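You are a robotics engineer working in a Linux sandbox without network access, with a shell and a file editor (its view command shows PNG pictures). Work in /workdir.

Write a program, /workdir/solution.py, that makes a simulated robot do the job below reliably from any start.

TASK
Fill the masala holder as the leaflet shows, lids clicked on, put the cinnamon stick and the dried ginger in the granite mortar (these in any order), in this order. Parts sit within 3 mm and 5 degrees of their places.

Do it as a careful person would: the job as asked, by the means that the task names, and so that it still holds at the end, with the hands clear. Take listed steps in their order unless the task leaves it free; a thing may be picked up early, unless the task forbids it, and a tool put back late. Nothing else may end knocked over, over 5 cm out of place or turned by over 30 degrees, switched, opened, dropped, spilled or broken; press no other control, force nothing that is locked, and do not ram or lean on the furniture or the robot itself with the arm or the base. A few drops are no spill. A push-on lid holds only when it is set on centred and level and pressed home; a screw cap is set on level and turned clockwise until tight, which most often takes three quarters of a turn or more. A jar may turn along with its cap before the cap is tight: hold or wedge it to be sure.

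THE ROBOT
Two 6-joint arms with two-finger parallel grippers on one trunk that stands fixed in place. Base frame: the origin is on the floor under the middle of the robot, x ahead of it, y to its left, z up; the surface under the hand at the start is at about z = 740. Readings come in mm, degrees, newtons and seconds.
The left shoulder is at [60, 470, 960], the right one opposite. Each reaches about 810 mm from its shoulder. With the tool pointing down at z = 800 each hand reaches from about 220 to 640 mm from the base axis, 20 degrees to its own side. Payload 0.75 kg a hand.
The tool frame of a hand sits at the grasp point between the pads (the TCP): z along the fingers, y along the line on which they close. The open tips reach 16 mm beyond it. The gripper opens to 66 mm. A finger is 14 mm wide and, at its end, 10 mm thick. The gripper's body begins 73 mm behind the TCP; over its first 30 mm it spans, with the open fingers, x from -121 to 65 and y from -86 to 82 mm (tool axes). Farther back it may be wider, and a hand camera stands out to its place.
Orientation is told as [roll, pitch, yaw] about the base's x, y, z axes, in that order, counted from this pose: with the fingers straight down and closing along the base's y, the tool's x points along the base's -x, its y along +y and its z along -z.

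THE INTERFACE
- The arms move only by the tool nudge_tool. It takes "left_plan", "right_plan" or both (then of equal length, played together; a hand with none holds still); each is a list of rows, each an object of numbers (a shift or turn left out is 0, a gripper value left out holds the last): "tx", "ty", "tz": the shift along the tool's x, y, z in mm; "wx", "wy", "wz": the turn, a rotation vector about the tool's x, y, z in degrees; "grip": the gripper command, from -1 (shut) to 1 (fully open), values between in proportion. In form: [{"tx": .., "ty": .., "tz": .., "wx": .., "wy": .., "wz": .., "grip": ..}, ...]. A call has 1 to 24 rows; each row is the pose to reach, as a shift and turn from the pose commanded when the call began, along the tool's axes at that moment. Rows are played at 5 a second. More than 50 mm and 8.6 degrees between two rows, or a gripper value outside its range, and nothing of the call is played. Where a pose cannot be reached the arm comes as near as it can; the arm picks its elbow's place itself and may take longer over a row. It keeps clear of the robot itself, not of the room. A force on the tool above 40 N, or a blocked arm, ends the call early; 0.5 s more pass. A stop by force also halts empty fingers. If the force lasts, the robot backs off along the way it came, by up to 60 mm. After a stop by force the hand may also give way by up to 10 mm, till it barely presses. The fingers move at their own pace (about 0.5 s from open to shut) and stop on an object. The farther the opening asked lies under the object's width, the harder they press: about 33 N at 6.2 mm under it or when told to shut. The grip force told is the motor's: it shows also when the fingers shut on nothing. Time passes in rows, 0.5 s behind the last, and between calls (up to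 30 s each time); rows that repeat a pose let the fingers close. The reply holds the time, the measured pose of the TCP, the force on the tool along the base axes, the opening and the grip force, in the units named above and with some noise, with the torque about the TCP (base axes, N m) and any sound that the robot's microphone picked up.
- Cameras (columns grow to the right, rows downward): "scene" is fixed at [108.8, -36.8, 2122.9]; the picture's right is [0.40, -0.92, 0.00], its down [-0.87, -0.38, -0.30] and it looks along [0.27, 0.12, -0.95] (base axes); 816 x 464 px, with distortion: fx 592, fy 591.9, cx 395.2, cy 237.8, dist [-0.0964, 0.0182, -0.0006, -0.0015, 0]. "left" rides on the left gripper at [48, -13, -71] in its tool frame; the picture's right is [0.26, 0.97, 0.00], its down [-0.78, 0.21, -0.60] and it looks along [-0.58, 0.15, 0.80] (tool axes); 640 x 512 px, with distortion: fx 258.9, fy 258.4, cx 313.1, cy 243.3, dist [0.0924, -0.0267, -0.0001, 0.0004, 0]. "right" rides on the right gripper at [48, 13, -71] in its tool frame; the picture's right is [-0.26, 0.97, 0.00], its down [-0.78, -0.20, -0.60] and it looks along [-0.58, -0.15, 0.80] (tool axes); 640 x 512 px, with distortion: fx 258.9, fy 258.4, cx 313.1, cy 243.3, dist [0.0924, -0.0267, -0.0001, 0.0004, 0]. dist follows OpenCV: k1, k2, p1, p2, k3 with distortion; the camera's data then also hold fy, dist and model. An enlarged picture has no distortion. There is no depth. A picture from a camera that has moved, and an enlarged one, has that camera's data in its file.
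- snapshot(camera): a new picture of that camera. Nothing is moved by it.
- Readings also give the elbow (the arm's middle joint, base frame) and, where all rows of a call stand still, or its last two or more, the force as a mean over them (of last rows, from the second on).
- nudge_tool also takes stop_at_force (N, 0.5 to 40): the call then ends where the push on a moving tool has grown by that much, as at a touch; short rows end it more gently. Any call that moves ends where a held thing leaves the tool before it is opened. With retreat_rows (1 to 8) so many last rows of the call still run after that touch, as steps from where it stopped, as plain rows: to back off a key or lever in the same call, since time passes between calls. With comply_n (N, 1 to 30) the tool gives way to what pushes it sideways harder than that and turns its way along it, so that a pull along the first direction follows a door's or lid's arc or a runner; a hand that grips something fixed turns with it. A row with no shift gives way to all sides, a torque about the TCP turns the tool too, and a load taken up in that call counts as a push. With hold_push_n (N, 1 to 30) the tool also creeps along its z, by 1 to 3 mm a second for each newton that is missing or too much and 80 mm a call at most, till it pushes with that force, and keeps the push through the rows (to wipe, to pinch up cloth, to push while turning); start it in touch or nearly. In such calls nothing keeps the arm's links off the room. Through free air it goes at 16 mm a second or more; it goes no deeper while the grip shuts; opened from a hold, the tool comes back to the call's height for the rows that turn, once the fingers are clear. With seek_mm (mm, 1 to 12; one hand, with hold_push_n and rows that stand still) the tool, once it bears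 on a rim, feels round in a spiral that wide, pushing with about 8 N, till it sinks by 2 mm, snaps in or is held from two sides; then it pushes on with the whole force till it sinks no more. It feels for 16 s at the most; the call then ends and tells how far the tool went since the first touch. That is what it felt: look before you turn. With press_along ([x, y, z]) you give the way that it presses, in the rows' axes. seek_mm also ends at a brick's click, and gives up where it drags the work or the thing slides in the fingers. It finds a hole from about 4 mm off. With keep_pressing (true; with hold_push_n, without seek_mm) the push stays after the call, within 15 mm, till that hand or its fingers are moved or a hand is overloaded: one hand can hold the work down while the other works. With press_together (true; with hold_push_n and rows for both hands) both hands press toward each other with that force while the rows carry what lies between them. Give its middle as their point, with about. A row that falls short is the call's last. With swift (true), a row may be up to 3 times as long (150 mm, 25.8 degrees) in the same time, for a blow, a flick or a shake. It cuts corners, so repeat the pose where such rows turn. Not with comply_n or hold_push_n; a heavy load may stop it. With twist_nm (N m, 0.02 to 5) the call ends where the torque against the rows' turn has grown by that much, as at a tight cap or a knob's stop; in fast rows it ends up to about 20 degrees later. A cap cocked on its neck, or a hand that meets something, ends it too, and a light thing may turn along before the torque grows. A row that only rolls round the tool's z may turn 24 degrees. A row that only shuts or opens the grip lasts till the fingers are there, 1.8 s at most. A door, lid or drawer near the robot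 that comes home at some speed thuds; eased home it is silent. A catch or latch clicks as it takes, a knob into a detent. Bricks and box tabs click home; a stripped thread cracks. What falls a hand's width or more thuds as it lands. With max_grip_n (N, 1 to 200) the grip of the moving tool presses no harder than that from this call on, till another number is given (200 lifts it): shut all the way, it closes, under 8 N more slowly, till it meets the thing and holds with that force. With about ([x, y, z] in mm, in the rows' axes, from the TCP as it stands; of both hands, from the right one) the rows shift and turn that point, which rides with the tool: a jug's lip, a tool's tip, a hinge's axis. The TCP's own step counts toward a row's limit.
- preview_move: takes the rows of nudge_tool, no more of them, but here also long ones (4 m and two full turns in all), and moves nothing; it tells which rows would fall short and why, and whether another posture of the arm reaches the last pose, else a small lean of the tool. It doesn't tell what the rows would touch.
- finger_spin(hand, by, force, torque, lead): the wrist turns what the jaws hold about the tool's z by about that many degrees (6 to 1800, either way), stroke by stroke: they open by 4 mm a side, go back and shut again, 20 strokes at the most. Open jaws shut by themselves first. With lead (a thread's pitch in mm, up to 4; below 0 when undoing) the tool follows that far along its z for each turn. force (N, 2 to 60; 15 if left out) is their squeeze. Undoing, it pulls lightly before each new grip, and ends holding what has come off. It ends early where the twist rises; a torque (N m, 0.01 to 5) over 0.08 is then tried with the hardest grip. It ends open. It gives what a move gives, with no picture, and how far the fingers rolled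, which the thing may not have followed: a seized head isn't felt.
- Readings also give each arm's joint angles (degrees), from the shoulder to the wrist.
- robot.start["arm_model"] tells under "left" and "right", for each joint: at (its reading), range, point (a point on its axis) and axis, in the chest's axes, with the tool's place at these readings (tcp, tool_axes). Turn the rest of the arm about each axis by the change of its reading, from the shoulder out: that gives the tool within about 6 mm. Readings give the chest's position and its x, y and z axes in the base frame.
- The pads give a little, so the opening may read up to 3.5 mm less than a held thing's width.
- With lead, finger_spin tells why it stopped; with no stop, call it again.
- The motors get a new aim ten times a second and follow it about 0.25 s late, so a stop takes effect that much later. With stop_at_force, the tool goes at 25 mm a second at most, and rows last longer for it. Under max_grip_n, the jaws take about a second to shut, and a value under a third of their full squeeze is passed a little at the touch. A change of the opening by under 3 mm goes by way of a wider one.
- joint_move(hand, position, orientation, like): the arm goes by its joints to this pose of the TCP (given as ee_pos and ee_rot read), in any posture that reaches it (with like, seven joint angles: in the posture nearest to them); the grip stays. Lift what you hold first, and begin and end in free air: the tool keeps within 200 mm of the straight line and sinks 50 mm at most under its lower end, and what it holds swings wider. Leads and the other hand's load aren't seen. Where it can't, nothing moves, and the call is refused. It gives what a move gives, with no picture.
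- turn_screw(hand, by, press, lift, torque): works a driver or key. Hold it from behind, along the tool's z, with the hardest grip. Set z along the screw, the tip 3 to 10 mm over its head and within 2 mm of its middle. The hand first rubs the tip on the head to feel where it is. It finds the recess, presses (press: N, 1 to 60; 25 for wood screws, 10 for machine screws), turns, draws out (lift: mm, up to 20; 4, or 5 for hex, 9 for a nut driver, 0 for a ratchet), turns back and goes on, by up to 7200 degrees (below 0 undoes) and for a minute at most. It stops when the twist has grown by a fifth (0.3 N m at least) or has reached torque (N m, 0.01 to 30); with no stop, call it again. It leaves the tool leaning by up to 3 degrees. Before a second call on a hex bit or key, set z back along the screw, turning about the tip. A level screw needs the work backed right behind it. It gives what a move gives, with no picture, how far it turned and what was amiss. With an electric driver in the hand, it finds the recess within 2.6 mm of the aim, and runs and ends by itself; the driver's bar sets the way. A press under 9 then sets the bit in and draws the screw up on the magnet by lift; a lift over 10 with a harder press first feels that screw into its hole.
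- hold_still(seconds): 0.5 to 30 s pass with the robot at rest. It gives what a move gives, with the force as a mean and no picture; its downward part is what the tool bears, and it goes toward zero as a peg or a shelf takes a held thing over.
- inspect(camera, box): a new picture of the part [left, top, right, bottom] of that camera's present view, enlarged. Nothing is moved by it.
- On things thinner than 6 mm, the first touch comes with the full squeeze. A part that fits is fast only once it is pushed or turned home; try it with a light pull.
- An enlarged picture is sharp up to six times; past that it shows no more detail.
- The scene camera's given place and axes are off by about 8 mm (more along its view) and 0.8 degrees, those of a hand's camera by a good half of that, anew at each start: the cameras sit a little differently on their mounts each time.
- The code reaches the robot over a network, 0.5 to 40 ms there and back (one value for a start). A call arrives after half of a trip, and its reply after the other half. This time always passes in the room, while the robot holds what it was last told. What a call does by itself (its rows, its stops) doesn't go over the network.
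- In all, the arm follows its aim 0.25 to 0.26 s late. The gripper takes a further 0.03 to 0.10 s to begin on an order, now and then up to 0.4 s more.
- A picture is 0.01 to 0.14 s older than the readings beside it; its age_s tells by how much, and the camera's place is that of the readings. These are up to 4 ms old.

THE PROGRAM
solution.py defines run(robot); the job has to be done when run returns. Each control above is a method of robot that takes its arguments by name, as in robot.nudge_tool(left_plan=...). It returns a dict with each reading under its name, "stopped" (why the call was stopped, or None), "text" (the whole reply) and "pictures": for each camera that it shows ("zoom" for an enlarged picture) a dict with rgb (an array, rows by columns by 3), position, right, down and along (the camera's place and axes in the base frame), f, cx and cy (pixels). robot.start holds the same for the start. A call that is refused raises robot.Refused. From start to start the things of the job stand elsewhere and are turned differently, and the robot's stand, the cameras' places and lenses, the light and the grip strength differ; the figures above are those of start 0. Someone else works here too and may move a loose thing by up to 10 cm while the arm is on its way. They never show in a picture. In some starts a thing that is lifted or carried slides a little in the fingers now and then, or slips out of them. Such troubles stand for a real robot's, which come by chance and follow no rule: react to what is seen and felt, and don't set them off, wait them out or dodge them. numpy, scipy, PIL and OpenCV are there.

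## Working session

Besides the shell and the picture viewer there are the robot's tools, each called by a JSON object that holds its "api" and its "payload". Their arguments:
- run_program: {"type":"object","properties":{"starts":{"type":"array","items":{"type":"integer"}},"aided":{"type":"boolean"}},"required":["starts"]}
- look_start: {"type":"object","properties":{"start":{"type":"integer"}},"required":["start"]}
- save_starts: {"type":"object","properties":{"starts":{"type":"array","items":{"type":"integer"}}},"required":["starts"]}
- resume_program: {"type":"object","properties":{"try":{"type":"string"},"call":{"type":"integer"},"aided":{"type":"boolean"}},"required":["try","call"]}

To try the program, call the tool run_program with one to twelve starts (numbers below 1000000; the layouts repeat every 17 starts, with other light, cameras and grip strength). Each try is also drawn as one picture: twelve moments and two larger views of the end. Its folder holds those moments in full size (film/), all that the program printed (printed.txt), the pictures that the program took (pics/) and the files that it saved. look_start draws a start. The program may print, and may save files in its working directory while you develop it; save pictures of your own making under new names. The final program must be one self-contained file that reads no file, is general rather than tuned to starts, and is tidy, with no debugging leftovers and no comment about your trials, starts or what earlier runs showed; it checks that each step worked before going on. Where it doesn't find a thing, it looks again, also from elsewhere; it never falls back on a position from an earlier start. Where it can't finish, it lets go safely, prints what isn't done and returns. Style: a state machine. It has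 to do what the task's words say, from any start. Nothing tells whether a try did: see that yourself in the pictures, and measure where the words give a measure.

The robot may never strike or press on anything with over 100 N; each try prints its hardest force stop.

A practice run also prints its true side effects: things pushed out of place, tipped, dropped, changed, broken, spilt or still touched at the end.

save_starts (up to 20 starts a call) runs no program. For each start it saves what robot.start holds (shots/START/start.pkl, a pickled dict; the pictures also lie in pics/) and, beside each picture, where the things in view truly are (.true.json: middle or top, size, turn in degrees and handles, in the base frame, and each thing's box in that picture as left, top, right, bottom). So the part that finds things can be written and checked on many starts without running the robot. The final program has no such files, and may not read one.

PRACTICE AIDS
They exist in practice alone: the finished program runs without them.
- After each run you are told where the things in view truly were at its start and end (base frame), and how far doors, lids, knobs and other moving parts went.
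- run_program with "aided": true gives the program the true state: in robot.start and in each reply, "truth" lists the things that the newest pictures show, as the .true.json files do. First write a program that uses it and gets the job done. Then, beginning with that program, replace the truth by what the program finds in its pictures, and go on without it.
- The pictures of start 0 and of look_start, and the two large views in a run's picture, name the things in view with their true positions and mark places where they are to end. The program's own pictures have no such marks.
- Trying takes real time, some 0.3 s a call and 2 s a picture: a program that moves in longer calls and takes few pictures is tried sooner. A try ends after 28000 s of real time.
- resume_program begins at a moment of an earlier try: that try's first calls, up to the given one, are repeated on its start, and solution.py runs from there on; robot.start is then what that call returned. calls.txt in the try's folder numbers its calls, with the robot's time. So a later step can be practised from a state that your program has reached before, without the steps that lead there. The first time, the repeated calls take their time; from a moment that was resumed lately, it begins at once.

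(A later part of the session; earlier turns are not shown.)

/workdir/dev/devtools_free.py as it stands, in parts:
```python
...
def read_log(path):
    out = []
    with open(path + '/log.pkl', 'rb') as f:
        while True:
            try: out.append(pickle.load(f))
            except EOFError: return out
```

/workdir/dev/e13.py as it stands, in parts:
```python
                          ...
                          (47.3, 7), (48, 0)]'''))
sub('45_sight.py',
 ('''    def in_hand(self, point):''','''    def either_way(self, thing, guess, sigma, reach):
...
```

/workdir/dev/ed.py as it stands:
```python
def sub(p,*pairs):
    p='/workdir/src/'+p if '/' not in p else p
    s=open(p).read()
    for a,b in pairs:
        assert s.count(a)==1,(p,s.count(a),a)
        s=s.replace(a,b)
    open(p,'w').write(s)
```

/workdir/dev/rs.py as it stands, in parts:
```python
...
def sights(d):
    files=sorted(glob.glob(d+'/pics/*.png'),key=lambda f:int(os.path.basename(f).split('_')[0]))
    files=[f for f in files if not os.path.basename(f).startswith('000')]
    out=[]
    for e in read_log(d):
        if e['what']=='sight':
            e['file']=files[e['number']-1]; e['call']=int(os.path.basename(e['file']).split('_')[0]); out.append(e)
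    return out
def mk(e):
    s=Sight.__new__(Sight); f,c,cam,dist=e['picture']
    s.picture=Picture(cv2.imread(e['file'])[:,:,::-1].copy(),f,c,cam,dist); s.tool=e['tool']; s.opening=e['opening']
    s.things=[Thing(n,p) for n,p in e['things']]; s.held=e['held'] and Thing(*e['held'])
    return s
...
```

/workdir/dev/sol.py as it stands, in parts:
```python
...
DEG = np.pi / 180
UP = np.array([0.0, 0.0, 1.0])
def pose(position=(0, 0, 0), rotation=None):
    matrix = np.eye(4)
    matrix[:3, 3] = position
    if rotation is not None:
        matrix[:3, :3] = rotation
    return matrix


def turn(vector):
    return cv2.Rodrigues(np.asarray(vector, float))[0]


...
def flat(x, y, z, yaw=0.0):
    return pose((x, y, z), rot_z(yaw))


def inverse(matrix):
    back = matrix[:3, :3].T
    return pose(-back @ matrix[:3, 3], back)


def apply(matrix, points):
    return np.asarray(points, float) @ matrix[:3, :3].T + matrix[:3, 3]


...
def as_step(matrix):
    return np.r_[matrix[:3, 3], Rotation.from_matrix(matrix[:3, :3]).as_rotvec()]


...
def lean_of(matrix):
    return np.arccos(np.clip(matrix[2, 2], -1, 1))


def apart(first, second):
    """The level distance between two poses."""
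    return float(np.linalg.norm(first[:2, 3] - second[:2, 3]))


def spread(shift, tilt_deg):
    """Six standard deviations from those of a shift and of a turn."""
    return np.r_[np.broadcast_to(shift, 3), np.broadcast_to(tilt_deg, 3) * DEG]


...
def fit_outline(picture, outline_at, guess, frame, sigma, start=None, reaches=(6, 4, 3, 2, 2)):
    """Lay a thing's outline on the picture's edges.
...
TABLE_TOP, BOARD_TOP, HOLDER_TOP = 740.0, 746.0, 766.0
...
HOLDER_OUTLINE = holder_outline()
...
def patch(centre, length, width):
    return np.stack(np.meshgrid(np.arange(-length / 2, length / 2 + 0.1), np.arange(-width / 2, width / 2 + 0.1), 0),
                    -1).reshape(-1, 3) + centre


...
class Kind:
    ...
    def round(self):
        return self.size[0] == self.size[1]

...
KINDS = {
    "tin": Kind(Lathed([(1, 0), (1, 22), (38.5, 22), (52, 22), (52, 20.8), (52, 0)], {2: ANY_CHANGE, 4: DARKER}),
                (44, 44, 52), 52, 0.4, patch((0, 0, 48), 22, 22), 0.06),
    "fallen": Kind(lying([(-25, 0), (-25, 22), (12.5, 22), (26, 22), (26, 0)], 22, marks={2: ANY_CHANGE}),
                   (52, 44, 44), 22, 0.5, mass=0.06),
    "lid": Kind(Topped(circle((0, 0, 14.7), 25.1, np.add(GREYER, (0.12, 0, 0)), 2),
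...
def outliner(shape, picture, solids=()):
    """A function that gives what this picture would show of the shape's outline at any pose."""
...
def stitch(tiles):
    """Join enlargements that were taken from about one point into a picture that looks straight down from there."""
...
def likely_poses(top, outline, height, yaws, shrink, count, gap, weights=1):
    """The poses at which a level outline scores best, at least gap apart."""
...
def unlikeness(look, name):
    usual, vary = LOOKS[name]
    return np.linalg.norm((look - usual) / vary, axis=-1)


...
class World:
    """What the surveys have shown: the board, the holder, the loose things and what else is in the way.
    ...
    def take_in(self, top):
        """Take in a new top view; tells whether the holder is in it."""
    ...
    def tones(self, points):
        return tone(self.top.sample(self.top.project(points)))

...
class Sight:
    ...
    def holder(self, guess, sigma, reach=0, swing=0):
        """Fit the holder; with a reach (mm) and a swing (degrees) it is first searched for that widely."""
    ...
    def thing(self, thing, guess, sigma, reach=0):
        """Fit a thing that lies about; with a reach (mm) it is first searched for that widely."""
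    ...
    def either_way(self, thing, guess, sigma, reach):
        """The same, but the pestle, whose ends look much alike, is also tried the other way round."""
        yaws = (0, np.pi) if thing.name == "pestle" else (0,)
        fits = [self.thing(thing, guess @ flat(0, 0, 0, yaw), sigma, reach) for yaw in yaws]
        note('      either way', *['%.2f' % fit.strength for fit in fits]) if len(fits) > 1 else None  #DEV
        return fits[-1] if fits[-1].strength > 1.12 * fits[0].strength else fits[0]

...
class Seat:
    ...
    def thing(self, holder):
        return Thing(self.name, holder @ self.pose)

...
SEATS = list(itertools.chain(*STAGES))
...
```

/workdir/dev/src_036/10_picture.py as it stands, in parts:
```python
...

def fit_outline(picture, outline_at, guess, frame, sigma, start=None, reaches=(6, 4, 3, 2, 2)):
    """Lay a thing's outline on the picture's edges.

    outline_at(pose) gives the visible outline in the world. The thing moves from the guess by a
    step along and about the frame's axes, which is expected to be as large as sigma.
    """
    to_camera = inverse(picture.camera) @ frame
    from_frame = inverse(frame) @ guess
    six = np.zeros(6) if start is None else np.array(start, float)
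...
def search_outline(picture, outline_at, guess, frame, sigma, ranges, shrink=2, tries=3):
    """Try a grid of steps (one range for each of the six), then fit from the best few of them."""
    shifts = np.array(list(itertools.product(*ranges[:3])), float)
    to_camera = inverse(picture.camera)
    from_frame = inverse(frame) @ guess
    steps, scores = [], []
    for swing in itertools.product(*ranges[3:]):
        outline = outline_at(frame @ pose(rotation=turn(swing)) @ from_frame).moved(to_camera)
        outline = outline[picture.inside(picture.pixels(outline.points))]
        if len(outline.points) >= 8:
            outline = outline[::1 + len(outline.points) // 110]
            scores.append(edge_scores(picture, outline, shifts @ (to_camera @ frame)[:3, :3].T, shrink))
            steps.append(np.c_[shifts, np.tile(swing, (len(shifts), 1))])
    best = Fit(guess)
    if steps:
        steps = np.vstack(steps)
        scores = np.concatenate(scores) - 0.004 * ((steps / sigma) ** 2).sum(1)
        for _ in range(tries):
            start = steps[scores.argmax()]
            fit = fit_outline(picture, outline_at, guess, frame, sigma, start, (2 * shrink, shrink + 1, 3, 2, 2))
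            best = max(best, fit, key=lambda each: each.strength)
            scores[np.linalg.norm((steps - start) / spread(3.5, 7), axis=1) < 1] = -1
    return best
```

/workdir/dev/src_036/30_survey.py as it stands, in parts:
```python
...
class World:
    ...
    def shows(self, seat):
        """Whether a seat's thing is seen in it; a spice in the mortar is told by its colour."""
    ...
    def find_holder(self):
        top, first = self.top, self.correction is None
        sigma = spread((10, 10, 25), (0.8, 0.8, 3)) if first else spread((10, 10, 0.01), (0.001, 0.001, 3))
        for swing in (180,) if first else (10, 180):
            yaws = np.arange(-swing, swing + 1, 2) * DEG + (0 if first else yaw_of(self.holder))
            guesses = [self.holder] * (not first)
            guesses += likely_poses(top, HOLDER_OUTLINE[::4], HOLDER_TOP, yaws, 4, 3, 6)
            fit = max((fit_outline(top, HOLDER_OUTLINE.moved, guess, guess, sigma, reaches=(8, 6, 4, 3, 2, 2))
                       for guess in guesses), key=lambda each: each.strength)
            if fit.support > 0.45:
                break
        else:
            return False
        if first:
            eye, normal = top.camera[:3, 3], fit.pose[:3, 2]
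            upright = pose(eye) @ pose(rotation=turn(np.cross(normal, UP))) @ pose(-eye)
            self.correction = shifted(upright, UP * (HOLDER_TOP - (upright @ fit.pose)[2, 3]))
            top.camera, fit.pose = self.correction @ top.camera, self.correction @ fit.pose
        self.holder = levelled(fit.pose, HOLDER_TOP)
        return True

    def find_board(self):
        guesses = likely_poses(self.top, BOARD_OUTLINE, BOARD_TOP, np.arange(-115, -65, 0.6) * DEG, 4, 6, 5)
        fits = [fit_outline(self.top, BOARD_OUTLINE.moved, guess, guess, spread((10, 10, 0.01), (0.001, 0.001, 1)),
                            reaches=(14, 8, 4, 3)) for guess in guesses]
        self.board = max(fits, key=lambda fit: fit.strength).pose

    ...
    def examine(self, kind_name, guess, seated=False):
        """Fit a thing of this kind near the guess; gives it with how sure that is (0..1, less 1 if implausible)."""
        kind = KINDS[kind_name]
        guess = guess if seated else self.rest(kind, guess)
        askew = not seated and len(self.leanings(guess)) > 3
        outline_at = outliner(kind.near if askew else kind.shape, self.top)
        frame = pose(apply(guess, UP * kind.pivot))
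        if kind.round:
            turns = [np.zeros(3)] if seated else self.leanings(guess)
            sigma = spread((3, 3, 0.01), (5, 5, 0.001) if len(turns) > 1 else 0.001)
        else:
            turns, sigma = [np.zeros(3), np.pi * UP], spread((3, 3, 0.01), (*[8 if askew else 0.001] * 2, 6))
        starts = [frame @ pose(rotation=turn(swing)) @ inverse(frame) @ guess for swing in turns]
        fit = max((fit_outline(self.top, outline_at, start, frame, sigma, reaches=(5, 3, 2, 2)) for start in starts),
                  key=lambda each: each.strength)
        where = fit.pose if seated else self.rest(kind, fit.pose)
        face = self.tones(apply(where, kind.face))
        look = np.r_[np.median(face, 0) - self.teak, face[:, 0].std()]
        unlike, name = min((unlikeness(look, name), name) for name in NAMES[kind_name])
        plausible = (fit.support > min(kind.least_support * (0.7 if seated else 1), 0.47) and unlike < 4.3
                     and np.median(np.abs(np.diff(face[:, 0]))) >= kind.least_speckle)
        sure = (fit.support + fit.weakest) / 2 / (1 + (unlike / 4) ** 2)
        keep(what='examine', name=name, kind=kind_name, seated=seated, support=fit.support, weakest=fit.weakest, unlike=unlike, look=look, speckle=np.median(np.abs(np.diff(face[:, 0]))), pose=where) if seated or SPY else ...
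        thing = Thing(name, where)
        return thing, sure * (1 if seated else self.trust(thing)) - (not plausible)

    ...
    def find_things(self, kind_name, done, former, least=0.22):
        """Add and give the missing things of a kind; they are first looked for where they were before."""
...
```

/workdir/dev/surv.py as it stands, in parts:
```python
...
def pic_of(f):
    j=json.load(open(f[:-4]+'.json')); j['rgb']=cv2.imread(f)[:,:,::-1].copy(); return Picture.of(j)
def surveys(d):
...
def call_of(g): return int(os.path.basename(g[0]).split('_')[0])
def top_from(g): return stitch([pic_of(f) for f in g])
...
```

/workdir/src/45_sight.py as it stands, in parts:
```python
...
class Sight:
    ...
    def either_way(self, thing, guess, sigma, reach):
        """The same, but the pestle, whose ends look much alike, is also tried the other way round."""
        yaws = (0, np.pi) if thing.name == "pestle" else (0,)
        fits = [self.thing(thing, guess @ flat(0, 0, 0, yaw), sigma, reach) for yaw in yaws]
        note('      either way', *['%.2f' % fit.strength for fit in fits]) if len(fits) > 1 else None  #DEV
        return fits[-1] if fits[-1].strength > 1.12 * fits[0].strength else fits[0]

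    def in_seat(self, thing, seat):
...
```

View /tmp/m.png

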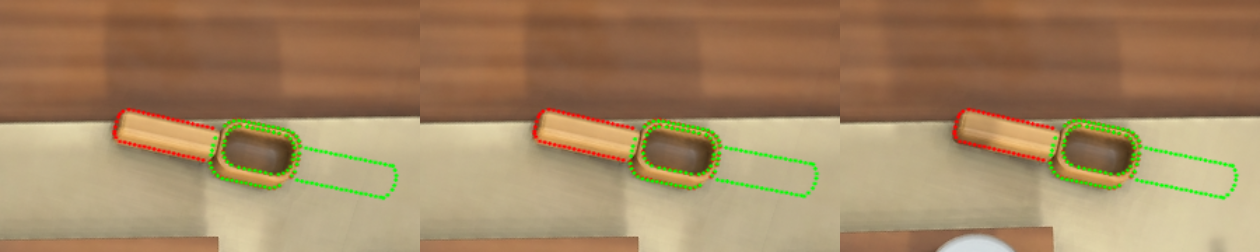

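```bash
cd /workdir; sed -n 78,215p src/20_things.py; grep -h "not shown" runs/03[3-7]*/out.txt | sort | uniq -c | sort -rn | head -20; grep -n "def resting" -A14 src/40_arm.py; grep -n "def sweep" -A22 src/40_arm.py; grep -n "def enlargement" -A12 src/40_arm.py
```

```text
    bend = circle(centre, radius, change, 2.5)
    bend.points = bend.points - np.sign(bend.across) * [length / 2 - radius, width / 2 - radius, 0]
    return outline + bend[np.abs(bend.across[:, :2]).min(1) > 0.05]


class Scoop:
    """The scoop stands on z = 0 with its bowl toward -x."""

    handle = Lathed([(-5, 0), (-5, 7.8), (42.3, 7.8), (44.5, 5), (44.5, 0)], axis=shifted(LYING, (0, 0, 10.7)))
    hollow = rounded_rectangle(np.array([-25, 0, 18]), 34.7, 20.5, 8, DARKER)
    rim = rounded_rectangle(np.array([-25, 0, 17]), 40, 26, 9)
    foot = rounded_rectangle(np.array([-25, 0, 4.5]), 39.5, 25.5, 9)

    def contains(self, points):
        bowl = (np.abs(points - [-25, 0, 8.5]) < [17.5, 11, 8]).all(-1)
        return bowl | self.handle.contains(points)

    def outline(self, eye):
        far = self.rim[((eye - self.rim.points) * self.rim.across).sum(1) > 0]
        near = self.foot[((eye - self.foot.points) * self.foot.across).sum(1) < 0]
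        handle = self.handle.outline(eye)
        return self.hollow + far + near + handle[handle.points[:, 0] > -3]


class Topped:
    """A shape whose sides take on the colour of what is around it, so that only its top is used."""

    def __init__(self, top, corners):
        self.top, self.contains = top, Lathed(corners).contains

    def outline(self, eye):
        return self.top


def patch(centre, length, width):
    return np.stack(np.meshgrid(np.arange(-length / 2, length / 2 + 0.1), np.arange(-width / 2, width / 2 + 0.1), 0),
                    -1).reshape(-1, 3) + centre


@dataclass
class Kind:
    """What all things of one kind share. Their frame lies in the middle of the underside.

    pivot is the height of the outline that is seen from above, and least_support the share of it that has to lie on
    edges. face holds the points whose colour tells the thing; their brightness differs by least_speckle or more from
    one to the next. The foot is narrower than the body by undercut.
    """
    shape: object
    size: tuple
    pivot: float
    least_support: float
    face: np.ndarray = None
    mass: float = 0.03
    close_up: object = None
    undercut: float = 0.0
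    least_speckle: float = 0.0

    @property
    def near(self):
        """The shape as a hand's camera sees it."""
        return self.close_up or self.shape

    @property
    def round(self):
        return self.size[0] == self.size[1]

    def footprint(self, inset=0.0):
        length, width = self.size[0] - 2 * inset, self.size[1] - 2 * inset
        if self.round:
            return circle((0, 0, 0), length / 2).points
        return np.array([(-1, -1, 0), (1, -1, 0), (1, 1, 0), (-1, 1, 0)]) * (length / 2, width / 2, 0)

    def corners(self):
        return np.vstack([self.footprint(), self.footprint() + UP * self.size[2]])


def lying(corners, radius, edge=ANY_CHANGE, marks=None):
    return Lathed(corners, marks, edge, shifted(LYING, UP * radius), 2)


# A tin that lies on its side is a kind of its own, with its mouth toward +x.
RIGHTED = pose(26 * UP) @ inverse(shifted(LYING, 22 * UP))
KINDS = {
    "tin": Kind(Lathed([(1, 0), (1, 22), (38.5, 22), (52, 22), (52, 20.8), (52, 0)], {2: ANY_CHANGE, 4: DARKER}),
                (44, 44, 52), 52, 0.4, patch((0, 0, 48), 22, 22), 0.06),
    "fallen": Kind(lying([(-25, 0), (-25, 22), (12.5, 22), (26, 22), (26, 0)], 22, marks={2: ANY_CHANGE}),
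                   (52, 44, 44), 22, 0.5, mass=0.06),
    "lid": Kind(Topped(circle((0, 0, 14.7), 25.1, np.add(GREYER, (0.12, 0, 0)), 2),
                       [(0, 0), (0, 26), (13, 26), (14.5, 0)]),
                (52, 52, 15), 14.7, 0.6, patch((0, 0, 15), 26, 26)),
    "mortar": Kind(Topped(circle((0, 0, 54), 44.3, GREYER) + circle((0, 0, 54), 35, DARKER),
                          [(0, 0), (0, 34), (14, 34), (25, 42), (33, 45.5), (52, 44), (53, 0)]),
                   (91, 91, 54), 54, 0.33, circle((0, 0, 54), 40).points, 0.5,
                   Lathed([(0, 0), (0.5, 34.4), (17.2, 34.4), (17.5, 37.1), (21, 42.2), (34.4, 45.5), (52.9, 45.4),
                           (53.9, 44.4), (53.901, 34.9), (53.902, 0)], {8: DARKER}), 11),
    "pestle": Kind(lying([(-48, 0), (-47, 8), (-44, 14.5), (-15, 14.5), (32, 12), (39, 14.3), (45, 14.3), (47.3, 7),
                          (48, 0)], 14.5, GREYER),
                   (96, 29, 29), 14.5, 0.35, patch((0, 0, 27), 80, 14), 0.15, least_speckle=0.025),
    "scoop": Kind(Scoop(), (90, 26, 18), 14, 0.5, patch((20, 0, 17), 40, 8)),
    "cinnamon": Kind(lying([(-21, 0), (-21, 7.3), (21, 7.3), (21, 0)], 7.4),
                     (42, 15, 15), 7.4, 0.5, patch((0, 0, 14), 28, 8)),
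    "ginger": Kind(lying([(-21.5, 0), (-17, 5), (-10, 8), (9, 8.7), (15, 6.5), (20, 2.5), (20.5, 0)], 8.5),
                   (44, 18, 17), 8.5, 0.45, patch((0, 0, 15), 26, 8)),
}

# Each thing's face: its three tones less those of the teak and its unevenness, with how much they vary.
LOOKS = {
    "clove": ((-0.46, -0.03, -0.40, 0.22), (0.15, 0.08, 0.10, 0.06)),
    "cardamom": ((-0.09, -0.56, 0.22, 0.24), (0.15, 0.08, 0.10, 0.06)),
    "pepper": ((-1.00, -0.39, -0.51, 0.16), (0.15, 0.08, 0.10, 0.06)),
    "tea": ((-0.69, -0.19, -0.33, 0.05), (0.15, 0.08, 0.10, 0.06)),
    "lid": ((0.31, -0.55, -0.50, 0.01), (0.25, 0.12, 0.12, 0.03)),
    "mortar": ((0.36, -0.58, -0.52, 0.10), (0.15, 0.08, 0.08, 0.04)),
    "pestle": ((0.15, -0.57, -0.50, 0.20), (0.15, 0.08, 0.08, 0.04)),
    "scoop": ((0.36, -0.25, 0.01, 0.06), (0.15, 0.20, 0.13, 0.05)),
    "cinnamon": ((-0.10, 0.17, 0.05, 0.05), (0.15, 0.07, 0.10, 0.04)),
    "ginger": ((0.36, -0.36, 0.04, 0.05), (0.15, 0.15, 0.11, 0.04)),
}

# A tin's side has a coloured band, with these two colour tones, and bare steel above it.
BAND_TONES = dict(zip(SPICES, ((1.15, -0.1), (-1.15, 0.7), (-1.15, -1.35), (-0.05, 1.6))))
TIN_BAND, TIN_STEEL, TIN_CORE = (np.vstack([circle((0, 0, z), radius, spacing=6).points for z in heights])
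                                 for radius, heights in ((22, range(5, 34, 7)), (22, (43, 48)), (20, range(2, 51, 6))))


@dataclass(eq=False)
class Thing:
    """A loose thing; seen_by_hand if only a search has shown it, measured once it has been seen from close by."""
    name: str
    pose: np.ndarray
    fallen: bool = False
    seen_by_hand: bool = False
    measured: bool = False

    def __post_init__(self):
        self.sighted = self.pose

    @property
     26     not shown [('cinnamon in the mortar', True)]
      1     not shown [('ginger in the mortar', True)]
310:    def resting(self, heading):
311-        """Joint angles with the hand high and near the shoulder, turned inward by a heading."""
312-        return np.array([-heading * self.side, -10 * DEG, 95 * DEG, 0, 90 * DEG, 0])
294:    def sweep(self, goal, **options):
295-        """Go straight to these joint angles."""
296-        count = int(np.abs(goal - self.joints).max() / (5 * DEG)) + 3
297-        self.follow([self.joints + part * (goal - self.joints) for part in eased(count)], **options)
298-
299-    def jump(self, goal):
300-        """Go to a pose that is given in full, so that the commanded pose is a known one again."""
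301-        angles = Rotation.from_matrix(goal[:3, :3] @ rot_y(np.pi)).as_euler("xyz", degrees=True)
302-        self.take(self.robot.joint_move(hand=self.hand, position=goal[:3, 3].tolist(), orientation=angles.tolist(),
303-                                        like=list(self.reply[self.hand + "_joint angles"])))
304-        self.commanded, self.in_step = goal, True
305-
306-    def resync(self):
307-        if not self.in_step:
308-            self.jump(shifted(self.reading, 15 * UP))
309-
310-    def resting(self, heading):
311-        """Joint angles with the hand high and near the shoulder, turned inward by a heading."""
312-        return np.array([-heading * self.side, -10 * DEG, 95 * DEG, 0, 90 * DEG, 0])
191:    def enlargement(self, box):
192-        picture = Picture.of(self.robot.inspect(camera=self.hand, box=box)["pictures"]["zoom"])
193-        picture.camera = self.tool @ self.model.mount @ inverse(self.reading @ self.model.given_mount) @ picture.camera
194-        return picture
195-
196-    def lag(self, joints, direction):
197-        """By how much the command must lead these joint angles, moving in this direction (-1..1 for each)."""
198-        load = -9.81 * self.load * UP
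199-        weight = torques(self.hand, joints, load)[1]
200-        sag = torques(self.hand, joints, load, own_weight=False) / STIFFNESS
201-        rising = np.array([0.15, 0.1 - 0.05 * weight, -0.2, 0.1, 0, 0.1]) * DEG + self.learned[1]
202-        falling = np.array([-0.15, -0.9 - 0.2 * weight, -0.8, -0.1, -0.15, -0.1]) * DEG + self.learned[0]
203-        return falling + (rising - falling) * (direction + 1) / 2 - sag
```

```bash
cd /workdir; cp -r src dev/src_038; cat > /tmp/e.py <<'E'
from ed import sub
sub('20_things.py',
('''    one to the next. The foot is narrower than the body by undercut.
''','''    one to the next. The foot is narrower than the body by undercut. Turned half round about the point that lies at
    x = alike_about, the thing still looks much the same.
'''),
('''    least_speckle: float = 0.0

''','''    least_speckle: float = 0.0
    alike_about: float = None

'''),
('''    def footprint(self, inset=0.0):''','''    def look_alikes(self, where):
        """The other poses that a thing at this one could be taken for."""
        return [] if self.alike_about is None else [where @ flat(2 * self.alike_about, 0, 0, np.pi)]

    def footprint(self, inset=0.0):'''),
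('0.15, least_speckle=0.025),','0.15, least_speckle=0.025, alike_about=0),'),
('patch((20, 0, 17), 40, 8)),','patch((20, 0, 17), 40, 8), alike_about=-25),'))
sub('45_sight.py',
('''        """The same, but the pestle, whose ends look much alike, is also tried the other way round."""
        yaws = (0, np.pi) if thing.name == "pestle" else (0,)
        fits = [self.thing(thing, guess @ flat(0, 0, 0, yaw), sigma, reach) for yaw in yaws]
''','''        """The same, but a thing that looks much alike the other way round is also tried that way."""
        fits = [self.thing(thing, where, sigma, reach) for where in (guess, *thing.kind.look_alikes(guess))]
'''))
E
./py /tmp/e.py; cat > /tmp/a.py <<'E'
from surv import *
import sol
d='/workdir/runs/038_start1155'
gs=[x for x in surveys(d) if len(x)==14]
w=World()
kind=KINDS['scoop']
for x in (gs[0],[g for g in gs if call_of(g)==516][0]):
    top=top_from(x); w.take_in(top)
    true=flat(584.96,-89.24,746,77.16*DEG)
    for g in (true,*kind.look_alikes(true)):
        frame=pose(apply(g,UP*kind.pivot))
        fit=fit_outline(w.top,outliner(kind.shape,w.top),g,frame,spread((3,3,.01),(.001,.001,6)),reaches=(5,3,2,2))
        face = w.tones(apply(fit.pose, kind.face))
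        look = np.r_[np.median(face, 0) - w.teak, face[:, 0].std()]
        print(call_of(x),'%.2f %.2f %.2f'%(fit.support,fit.weakest,fit.strength),look,unlikeness(look,'scoop'))
E
./py /tmp/a.py; cat dev/rs.py
```

```text
9 0.82 0.77 0.57 [ 0.25 -0.1   0.3   0.04] 2.52508685508898
9 0.61 0.55 0.43 [ 0.26 -0.38 -0.06  0.02] 1.348069639150177
516 0.87 0.83 0.61 [ 0.31 -0.06  0.37  0.07] 2.9658239681438774
516 0.60 0.55 0.42 [ 0.46 -0.37  0.02  0.02] 1.2015366077624823
"""replay sights of a run"""
import build
from sol import *
from u import *
import glob,os,pickle
from devtools_free import read_log
class FA: pass
def sights(d):
    files=sorted(glob.glob(d+'/pics/*.png'),key=lambda f:int(os.path.basename(f).split('_')[0]))
    files=[f for f in files if not os.path.basename(f).startswith('000')]
    out=[]
    for e in read_log(d):
        if e['what']=='sight':
            e['file']=files[e['number']-1]; e['call']=int(os.path.basename(e['file']).split('_')[0]); out.append(e)
    return out
def mk(e):
    s=Sight.__new__(Sight); f,c,cam,dist=e['picture']
    s.picture=Picture(cv2.imread(e['file'])[:,:,::-1].copy(),f,c,cam,dist); s.tool=e['tool']; s.opening=e['opening']
    s.things=[Thing(n,p) for n,p in e['things']]; s.held=e['held'] and Thing(*e['held'])
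    return s
def canvas(s,k=2,gain=1.0): return cv2.resize(np.clip(s.picture.rgb*gain,0,255).astype(np.uint8),None,fx=k,fy=k,interpolation=cv2.INTER_CUBIC)
def dots(im,s,outline,col,k=2):
    pts=outline.points if hasattr(outline,'points') else outline
    if len(pts)==0: return
    for u,v in s.picture.project(pts):
        if abs(u)<2000 and abs(v)<2000: cv2.circle(im,(int((u+.5)*k*16-8),int((v+.5)*k*16-8)),20,col,-1,cv2.LINE_AA,4)
def text(im,t): cv2.putText(im,t,(6,24),0,0.7,(255,255,0),2)
```

```bash
cd /workdir; cat > /tmp/e.py <<'E'
from ed import sub
sub('30_survey.py',
('''        starts = [frame @ pose(rotation=turn(swing)) @ inverse(frame) @ guess for swing in turns]
        fit = max((fit_outline(self.top, outline_at, start, frame, sigma, reaches=(5, 3, 2, 2)) for start in starts),
                  key=lambda each: each.strength)
''','''
        def fitted(start):
            about = pose(apply(start, UP * kind.pivot))
            return fit_outline(self.top, outline_at, start, about, sigma, reaches=(5, 3, 2, 2))

        fit = strongest(fitted(frame @ pose(rotation=turn(swing)) @ inverse(frame) @ guess) for swing in turns)
        fit = strongest([fit, *map(fitted, kind.look_alikes(fit.pose))])
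'''),
('''            fit = max((fit_outline(top, HOLDER_OUTLINE.moved, guess, guess, sigma, reaches=(8, 6, 4, 3, 2, 2))
                       for guess in guesses), key=lambda each: each.strength)
''','''            fit = strongest(fit_outline(top, HOLDER_OUTLINE.moved, guess, guess, sigma, reaches=(8, 6, 4, 3, 2, 2))
                            for guess in guesses)
'''),
('self.board = max(fits, key=lambda fit: fit.strength).pose','self.board = strongest(fits).pose'))
sub('10_picture.py',
('''def fit_outline(picture,''','''def strongest(fits):
    return max(fits, key=lambda fit: fit.strength)


def fit_outline(picture,'''),
('best = max(best, fit, key=lambda each: each.strength)','best = strongest([best, fit])'))
E
./py /tmp/e.py
cat > dev/t_scoop.py <<'E'
"""scoop sightings with and without look-alikes, on first and last surveys of runs"""
from surv import *
import sys,copy
kind=KINDS['scoop']
seat=[s for s in SEATS if s.name=='scoop'][0]
ds=sorted(glob.glob('/workdir/runs/03[6-8]_*'))[int(sys.argv[1])::2]
for d in ds:
    gs=surveys(d); n=len(gs[0])
    if n<8: print(d,'skip'); continue
    gs=[g for g in gs if len(g)==n]
    w=World()
    if not w.take_in(top_from(gs[0])): print(d,'no holder'); continue
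    out=[]
    for alike in (None,-25):
        kind.alike_about=alike; w.things=[]
        f=w.find_things('scoop',[],[]); out.append(f[0].pose if f else None)
    same=out[0] is not None and out[1] is not None and apart(*out)<1 and out[0][:3,0]@out[1][:3,0]>0.99
    g=out[1]; st=[]
    for gg in (g,*kind.look_alikes(g)):
        st.append(fit_outline(w.top,outliner(kind.shape,w.top),gg,pose(apply(gg,UP*kind.pivot)),spread((3,3,.01),(.001,.001,6)),reaches=(5,3,2,2)).strength)
    w.take_in(top_from(gs[-1])); g=w.holder@seat.pose
    for gg in (g,*kind.look_alikes(g)):
        st.append(fit_outline(w.top,outliner(kind.shape,w.top),gg,pose(apply(gg,UP*kind.pivot)),spread((3,3,.01),(.001,.001,6)),reaches=(5,3,2,2)).strength)
    print(d[-13:],'same' if same else ('DIFF',out[0][:2,3],out[1][:2,3]),np.round(st,2),w.shows(seat),flush=True)
E
(./py dev/t_scoop.py 0 > /tmp/sc0.txt 2>&1 &) ; sleep 1
cat > /tmp/b.py <<'E'
from rs import *
for d in sorted(glob.glob('/workdir/runs/03[57]_*')):
    if not os.path.exists(d+'/log.pkl'): continue
    for e in sights(d):
        ts=[t for t in e['things'] if t[0]=='scoop']
        if e['held'] or not ts or apart(ts[0][1],e['tool'])>45: continue
        s=mk(e); t=[t for t in s.things if t.name=='scoop'][0]
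        sigma=spread((5,5,1),(.3,.3,4))
        f=[s.thing(t,g,sigma,9) for g in (t.pose,*t.kind.look_alikes(t.pose))]
        print(d[-13:],e['call'],'z %.0f'%e['tool'][2,3],['%.2f/%.2f/%d'%(x.strength,x.support,x.visible) for x in f],flush=True)
        break
E
./py /tmp/b.py; cat /tmp/sc0.txt; sed -n 60,190p src/40_arm.py
```

```text
035_start1039 516 z 835 ['0.55/0.84/123', '0.41/0.62/123']
035_start1041 531 z 835 ['0.51/0.78/99', '0.35/0.54/121']
035_start1042 526 z 834 ['0.08/0.13/94', '0.10/0.17/121']
035_start1043 141 z 831 ['0.58/0.87/95', '0.39/0.59/120']
035_start1046 492 z 832 ['0.50/0.75/100', '0.36/0.54/121']
035_start1047 520 z 833 ['0.64/0.99/121', '0.49/0.75/94']
035_start1049 544 z 835 ['0.59/0.86/106', '0.40/0.59/121']
035_start1050 496 z 834 ['0.61/0.91/91', '0.40/0.59/121']
035_start1055 747 z 834 ['0.51/0.76/110', '0.33/0.53/121']
035_start1057 517 z 834 ['0.59/0.85/104', '0.43/0.65/122']
035_start1062 608 z 833 ['0.56/0.83/103', '0.38/0.58/121']
037_start1116 637 z 833 ['0.57/0.86/81', '0.36/0.56/121']
037_start1120 635 z 833 ['0.47/0.75/112', '0.33/0.53/121']
037_start1122 490 z 834 ['0.59/0.92/97', '0.38/0.61/121']
037_start1126 522 z 834 ['0.58/0.86/99', '0.39/0.59/121']
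037_start1127 503 z 833 ['0.61/0.88/97', '0.42/0.61/121']
037_start1128 567 z 834 ['0.53/0.80/97', '0.35/0.54/121']
037_start1129 596 z 834 ['0.55/0.84/110', '0.42/0.70/121']
037_start1131 633 z 834 ['0.61/0.88/95', '0.41/0.61/121']
037_start1132 545 z 834 ['0.58/0.84/121', '0.56/0.82/85']
037_start1134 513 z 835 ['0.60/0.92/115', '0.39/0.60/121']
036_start1105 same [0.68 0.43 0.66 0.41] True
                  (apply(tool, (-10, 0, -120)), -8.8 * UP, 6)]
    return sum((np.cross(place - points, pull) * axes).sum(1) * (np.arange(6) < count)
               for place, pull, count in loads) / 1000


def overloaded(joints, mass):
    """Whether the shoulder is too weak to lift a thing of this mass (kg) here; it can still hold and lower it."""
    _, lean, bend, roll, wrist, _ = joints.T
    weight, slope = 9.81 * mass, lean + bend
    upper = UPPER_ARM[0] * np.cos(lean) + UPPER_ARM[2] * np.sin(lean)
    hand = np.sin(slope) * np.cos(wrist) + np.cos(slope) * np.sin(wrist) * np.cos(roll)
    torque = upper * (25 + weight) + FOREARM * np.sin(slope) * (13.7 + weight) + HAND * hand * (3.5 + weight)
    return torque / 1000 > SHOULDER_TORQUE


def aimed(azimuth, tilt, roll=0.0):
    """The tool's rotation with the fingers tilted from straight down toward an azimuth."""
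    return rot_z(azimuth) @ rot_y(np.pi - tilt) @ rot_z(roll)


class Calibration:
    """Where the hand and its camera truly are at given joint readings.

    The numbers: six joint offsets, the joints' give under load, a step of the base and one of the camera's seat.
    They are fitted to views (joint angles with the camera's true pose) and to where the camera sees the fingertips.
    """

    EXPECTED = np.r_[np.zeros(6), np.array([0, 0.05, 0.05, 0.5, 0.5, 0]) * DEG, np.zeros(12)]
    SPREAD = np.r_[np.full(6, 2 * DEG), np.array([1e-4, 0.05, 0.05, 0.3, 0.3, 1e-4]) * DEG,
                   spread((15, 15, 3), (0.25, 0.25, 1e-4)), spread(6, 0.45)]

    def __init__(self, hand, mount):
        self.hand, self.given_mount, self.fingertips = hand, mount, None
        self.forget()

    def forget(self):
        self.views = []
        self.adopt(self.EXPECTED)

    def adopt(self, numbers):
        self.numbers = numbers
        self.base = pose(shoulder(self.hand)) @ step(numbers[12:18]) @ pose(-shoulder(self.hand))
        self.from_base = inverse(self.base)
        self.mount = self.given_mount @ step(numbers[18:])

    def errors(self, joints, load):
        return self.numbers[:6] + self.numbers[6:12] * torques(self.hand, joints, -9.81 * load * UP)

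    def tool(self, joints, load=0.0):
        return self.base @ forward(self.hand, joints + self.errors(joints, load))

    def joints(self, tool, load=0.0):
        true = backward(self.hand, self.from_base @ tool, LOWEST_JOINTS[2] + self.numbers[2])
        return true - self.errors(true - self.errors(true, load), load)

    def rough_joints(self, tool):
        return backward(self.hand, self.from_base @ tool) - self.numbers[:6]

    def misses(self, numbers):
        self.adopt(numbers)
        parts = [(numbers - self.EXPECTED) / self.SPREAD]
        parts += [as_step(inverse(self.tool(joints)) @ camera @ inverse(self.mount)) / spread(0.6, 0.17)
                  for joints, camera in self.views]
        if self.fingertips is not None:
            parts.append((apply(self.mount, self.fingertips) - FINGERTIPS) / 0.3)
        return np.concatenate(parts)

    def solve(self):
        """Fit the numbers; gives the worst miss as a multiple of the usual one."""
        numbers = self.numbers
        for _ in range(3):
            misses = self.misses(numbers)
            slopes = np.array([self.misses(numbers + 1e-3 * nudge) - misses for nudge in np.diag(self.SPREAD)]).T / 1e-3
            numbers = numbers - self.SPREAD * np.linalg.lstsq(slopes, misses, rcond=None)[0]
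        return np.abs(self.misses(numbers)[len(numbers):]).max()


class Stopped(Exception):
    """A move ended early."""


def eased(count):
    """Fractions of a way that starts and ends gently."""
    even = np.arange(1, count + 1) / count
    return 0.3 * even + 0.7 * even ** 2 * (3 - 2 * even)


class Arm:
    """One arm. It is commanded joint by joint, so that each joint's friction can be allowed for."""

    def __init__(self, robot, hand):
        self.robot, self.hand, self.side = robot, hand, SIDES[hand]
        self.load, self.sounds, self.in_step = 0.0, [], False
        self.learned, self.mishaps = np.zeros((2, 6)), []
        self.take(robot.start)
        self.commanded = self.reading
        self.model = Calibration(hand, inverse(self.reading) @ Picture.of(robot.start["pictures"][hand]).camera)

    def take(self, reply):
        self.reply = reply
        swing = Rotation.from_euler("xyz", reply[self.hand + "_ee_rot"], degrees=True).as_matrix()
        self.reading = pose(reply[self.hand + "_ee_pos"], swing @ rot_y(np.pi))
        self.joints = backward(self.hand, self.reading)
        self.opening, self.squeeze = reply[self.hand + "_gripper_width"], reply[self.hand + "_finger_force"]
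        self.sounds += re.findall("snap|click|pop", str(reply.get("heard")))

    @property
    def clicked(self):
        """Whether the last that was heard of a lid is that it went on."""
        return bool(self.sounds) and self.sounds[-1] != "pop"

    @property
    def tool(self):
        return self.model.tool(self.joints, self.load)

    @property
    def pinned(self):
        """Whether the arm is stretched too far to lift what it holds."""
        return overloaded(self.joints, self.load)

    @property
    def command(self):
        return backward(self.hand, self.commanded)

    def picture(self):
        picture = Picture.of(self.robot.snapshot(camera=self.hand)["pictures"][self.hand])
        self.reading = picture.camera @ inverse(self.model.given_mount)
        self.joints = backward(self.hand, self.reading)
        picture.camera = self.tool @ self.model.mount
        return picture
```

```bash
cd /workdir; cat > /tmp/e.py <<'E'
from ed import sub
sub('45_sight.py',
('''        return fits[-1] if fits[-1].strength > 1.12 * fits[0].strength else fits[0]
''','''        clearer = fits[-1].strength > 1.12 * fits[0].strength and fits[-1].count > 0.95 * fits[0].count
        return fits[-1] if clearer else fits[0]
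'''))
E
./py /tmp/e.py
cat > dev/t_look.py <<'E'
"""holder from uncalibrated lookouts"""
from surv import *
from devtools_free import read_log
import time
def files_of(d):
    files=sorted(glob.glob(d+'/pics/*.png'),key=lambda f:int(os.path.basename(f).split('_')[0]))
    return [f for f in files if not os.path.basename(f).startswith('000')]
def cases():
    for d in sorted(glob.glob('/workdir/runs/03[0-7]_*')):
        if not os.path.exists(d+'/log.pkl') or not os.path.isdir(d+'/pics'): continue
        if 'change_surveyor' not in open(d+'/out.txt').read() and ' search' not in open(d+'/out.txt').read(): continue
        es=[e for e in read_log(d) if e['what']=='lookout']
        seen=set()
        for e in es:
            if e['hand'] in seen: continue
            seen.add(e['hand'])
            fs=files_of(d)[e['number']-9:e['number']]
            if len(fs)==9: yield d,e,fs
if __name__=='__main__':
  for d,e,fs in cases():
    tiles=[pic_of(f) for f in fs]
    errs=[as_step(inverse(t.camera)@c[2])/spread(1,1) for t,c in zip(tiles,e['tiles'])][1::3]
    print(d[-13:],e['hand'],[np.round([np.linalg.norm(x[:3]),np.linalg.norm(x[3:])],1).tolist() for x in errs],flush=True)
E
./py dev/t_look.py; cat /tmp/sc0.txt
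```

```text
030_start1004 left [[11.7, 2.4], [11.7, 2.2], [11.2, 1.9]]
030_start1004 right [[9.2, 4.2], [9.6, 4.3], [10.6, 4.4]]
030_start1011 left [[7.3, 3.0], [7.7, 2.6], [8.4, 2.3]]
030_start1011 right [[11.0, 3.7], [11.2, 3.2], [11.2, 2.9]]
030_start1013 left [[3.9, 4.0], [4.1, 4.0], [5.1, 4.0]]
030_start1013 right [[5.5, 3.0], [2.9, 2.7], [2.7, 2.4]]
030_start1016 left [[11.3, 2.5], [11.9, 2.7], [12.2, 2.9]]
030_start1016 right [[13.4, 2.9], [14.4, 2.9], [15.4, 2.8]]
030_start1018 left [[9.8, 3.7], [10.3, 3.3], [10.6, 3.0]]
030_start1018 right [[15.5, 3.8], [14.2, 4.2], [14.0, 4.6]]
032_start1005 left [[10.7, 2.7], [11.3, 2.9], [11.7, 3.1]]
032_start1018 left [[9.7, 3.7], [10.1, 3.4], [10.5, 3.0]]
032_start1018 right [[15.5, 3.8], [14.0, 4.2], [13.8, 4.6]]
034_start1033 left [[3.7, 2.0], [3.2, 2.2], [2.6, 2.4]]
034_start1033 right [[8.3, 2.4], [10.2, 2.4], [12.0, 2.3]]
035_start1039 left [[27.0, 2.3], [28.2, 2.5], [30.0, 2.8]]
035_start1044 left [[8.6, 0.8], [7.9, 0.9], [7.0, 0.9]]
035_start1044 right [[5.6, 4.0], [6.0, 4.1], [5.7, 4.2]]
036_start1105 same [0.68 0.43 0.66 0.41] True
036_start1107 same [0.54 0.41 0.69 0.43] True
036_start1112 same [0.61 0.4  0.46 0.38] True
036_start1115 same [0.56 0.41 0.5  0.31] True
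036_start1118 same [0.62 0.42 0.65 0.4 ] True
```

```bash
cd /workdir; cat > /tmp/b.py <<'E'
from t_look import *
for d,e,fs in cases():
    tiles=[pic_of(f) for f in fs]
    top=stitch(tiles); t0=time.time()
    yaws=np.arange(-180,181,2)*DEG
    res=[]
    guesses=list(likely_poses(top, HOLDER_OUTLINE[::4], HOLDER_TOP, yaws, 4, 3, 6)); t1=time.time()
    for sigma,reaches in ((spread((10, 10, 25), (0.8, 0.8, 3)),(8, 6, 4, 3, 2, 2)),(spread((10, 10, 25), (3, 3, 3)),(16,12,8, 6, 4, 3, 2, 2))):
        fit=strongest(fit_outline(top, HOLDER_OUTLINE.moved, g, g, sigma, reaches=reaches) for g in guesses)
        res.append('%.2f lean %.1f'%(fit.support,lean_of(fit.pose)/DEG))
    print(d[-13:],e['hand'],res,fit.pose[:3,3],'%.1f s'%(t1-t0),flush=True)
E
./py /tmp/b.py; cat /tmp/sc0.txt
```

```text
030_start1004 left ['0.82 lean 0.5', '0.83 lean 0.5'] [510.77 -29.61 763.22] 1.5 s
030_start1004 right ['0.72 lean 1.5', '0.72 lean 1.6'] [490.21 -35.17 758.42] 1.4 s
030_start1011 left ['0.75 lean 2.2', '0.74 lean 2.3'] [511.69 -14.46 748.55] 1.4 s
030_start1011 right ['0.56 lean 2.6', '0.55 lean 2.9'] [483.38 -18.46 768.23] 1.4 s
030_start1013 left ['0.60 lean 1.5', '0.60 lean 1.5'] [532.35 -27.26 771.94] 1.4 s
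030_start1013 right ['0.55 lean 2.1', '0.54 lean 2.2'] [490.32 -18.05 763.84] 1.5 s
030_start1016 left ['0.62 lean 1.0', '0.55 lean 2.3'] [520.01  78.87 751.31] 1.3 s
030_start1016 right ['0.55 lean 1.6', '0.75 lean 2.9'] [504.71 100.66 793.86] 0.8 s
030_start1018 left ['0.95 lean 1.1', '0.95 lean 1.2'] [461.48 -10.51 756.12] 0.8 s
030_start1018 right ['0.94 lean 3.7', '0.94 lean 3.8'] [422.22 -22.09 767.79] 0.8 s
032_start1005 left ['0.91 lean 3.0', '0.90 lean 3.1'] [462.48  71.73 764.18] 0.7 s
032_start1018 left ['0.92 lean 1.1', '0.92 lean 1.1'] [462.03 -10.96 756.28] 0.8 s
032_start1018 right ['0.91 lean 3.8', '0.91 lean 3.9'] [422.16 -22.19 767.99] 0.9 s
034_start1033 left ['0.65 lean 1.9', '0.65 lean 2.4'] [504.75  82.17 756.04] 1.0 s
034_start1033 right ['0.59 lean 2.0', '0.69 lean 2.8'] [508.41 100.18 787.96] 0.8 s
035_start1039 left ['0.87 lean 2.6', '0.88 lean 2.8'] [457.36  61.63 778.89] 1.3 s
035_start1044 left ['0.87 lean 1.4', '0.87 lean 1.4'] [489.53 -76.92 765.  ] 0.7 s
035_start1044 right ['0.80 lean 3.8', '0.81 lean 4.0'] [ 494.4  -108.53  762.23] 0.8 s
036_start1105 same [0.68 0.43 0.66 0.41] True
036_start1107 same [0.54 0.41 0.69 0.43] True
036_start1112 same [0.61 0.4  0.46 0.38] True
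036_start1115 same [0.56 0.41 0.5  0.31] True
036_start1118 same [0.62 0.42 0.65 0.4 ] True
036_start1120 same [0.66 0.41 0.71 0.44] True
037_start1116 same [0.66 0.4  0.7  0.41] True
037_start1122 same [0.65 0.41 0.36 0.21] True
037_start1127 same [0.56 0.42 0.53 0.42] True
037_start1129 same [0.61 0.45 0.64 0.44] True
037_start1132 same [0.72 0.47 0.59 0.41] True
038_start1141 same [0.62 0.46 0.64 0.36] True
```

```bash
cd /workdir; cat /tmp/sc0.txt | tail -8; diff -r dev/src_038 src; ls dev/x_*; cat dev/devtools.py | head -60
```

```text
037_start1129 same [0.61 0.45 0.64 0.44] True
037_start1132 same [0.72 0.47 0.59 0.41] True
038_start1141 same [0.62 0.46 0.64 0.36] True
038_start1143 same [0.54 0.42 0.39 0.27] True
038_start1145 same [0.61 0.43 0.7  0.47] True
038_start1148 same [0.66 0.42 0.67 0.41] True
038_start1152 same [0.59 0.39 0.73 0.46] True
038_start1154 same [0.69 0.41 0.67 0.38] True
diff -r dev/src_038/10_picture.py src/10_picture.py
194a195,198
> def strongest(fits):
>     return max(fits, key=lambda fit: fit.strength)
> 
> 
250c254
<             best = max(best, fit, key=lambda each: each.strength)
---
>             best = strongest([best, fit])
diff -r dev/src_038/20_things.py src/20_things.py
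123c123,124
<     one to the next. The foot is narrower than the body by undercut.
---
>     one to the next. The foot is narrower than the body by undercut. Turned half round about the point that lies at
>     x = alike_about, the thing still looks much the same.
133a135
>     alike_about: float = None
143a146,149
>     def look_alikes(self, where):
>         """The other poses that a thing at this one could be taken for."""
>         return [] if self.alike_about is None else [where @ flat(2 * self.alike_about, 0, 0, np.pi)]
> 
175,176c181,182
<                    (96, 29, 29), 14.5, 0.35, patch((0, 0, 27), 80, 14), 0.15, least_speckle=0.025),
<     "scoop": Kind(Scoop(), (90, 26, 18), 14, 0.5, patch((20, 0, 17), 40, 8)),
---
>                    (96, 29, 29), 14.5, 0.35, patch((0, 0, 27), 80, 14), 0.15, least_speckle=0.025, alike_about=0),
>     "scoop": Kind(Scoop(), (90, 26, 18), 14, 0.5, patch((20, 0, 17), 40, 8), alike_about=-25),
diff -r dev/src_038/30_survey.py src/30_survey.py
216,217c216,217
<             fit = max((fit_outline(top, HOLDER_OUTLINE.moved, guess, guess, sigma, reaches=(8, 6, 4, 3, 2, 2))
<                        for guess in guesses), key=lambda each: each.strength)
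---
>             fit = strongest(fit_outline(top, HOLDER_OUTLINE.moved, guess, guess, sigma, reaches=(8, 6, 4, 3, 2, 2))
>                             for guess in guesses)
234c234
<         self.board = max(fits, key=lambda fit: fit.strength).pose
---
>         self.board = strongest(fits).pose
285,287c285,291
<         starts = [frame @ pose(rotation=turn(swing)) @ inverse(frame) @ guess for swing in turns]
<         fit = max((fit_outline(self.top, outline_at, start, frame, sigma, reaches=(5, 3, 2, 2)) for start in starts),
<                   key=lambda each: each.strength)
---
> 
>         def fitted(start):
>             about = pose(apply(start, UP * kind.pivot))
>             return fit_outline(self.top, outline_at, start, about, sigma, reaches=(5, 3, 2, 2))
> 
>         fit = strongest(fitted(frame @ pose(rotation=turn(swing)) @ inverse(frame) @ guess) for swing in turns)
>         fit = strongest([fit, *map(fitted, kind.look_alikes(fit.pose))])
diff -r dev/src_038/45_sight.py src/45_sight.py
60,62c60,61
<         """The same, but the pestle, whose ends look much alike, is also tried the other way round."""
<         yaws = (0, np.pi) if thing.name == "pestle" else (0,)
<         fits = [self.thing(thing, guess @ flat(0, 0, 0, yaw), sigma, reach) for yaw in yaws]
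---
>         """The same, but a thing that looks much alike the other way round is also tried that way."""
>         fits = [self.thing(thing, where, sigma, reach) for where in (guess, *thing.kind.look_alikes(guess))]
64c63,64
<         return fits[-1] if fits[-1].strength > 1.12 * fits[0].strength else fits[0]
---
>         clearer = fits[-1].strength > 1.12 * fits[0].strength and fits[-1].count > 0.95 * fits[0].count
>         return fits[-1] if clearer else fits[0]
dev/x_drop.py
dev/x_drop2.py
dev/x_flip.py
dev/x_lift.py
dev/x_look.py
dev/x_resume.py


import pickle as _pickle, time as _time, traceback as _traceback
np.set_printoptions(precision=2, suppress=True, linewidth=200)
_FILES = {}
def _file(name, mode):
    if name not in _FILES: _FILES[name] = open(name, mode, buffering=0 if 'b' in mode else 1)
    return _FILES[name]
def note(*a): print(*a, file=_file('out.txt', 'w'))
def keep(**k): _pickle.dump(k, _file('log.pkl', 'wb'))
def trace(arm, part, opening):
    keep(what='move', hand=arm.hand, rows=len(part), command=backward(arm.hand, part[-1]), joints=arm.joints, load=arm.load, opening=opening,
         reply={k: v for k, v in arm.reply.items() if k not in ('pictures', 'truth')})
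def read_log(path):
    out = []
    with open(path + '/log.pkl', 'rb') as f:
        while True:
            try: out.append(_pickle.load(f))
            except EOFError: return out
_COUNT = [0]
def snap_count(n=1):
    _COUNT[0] += n; return _COUNT[0]
SPY = False
```

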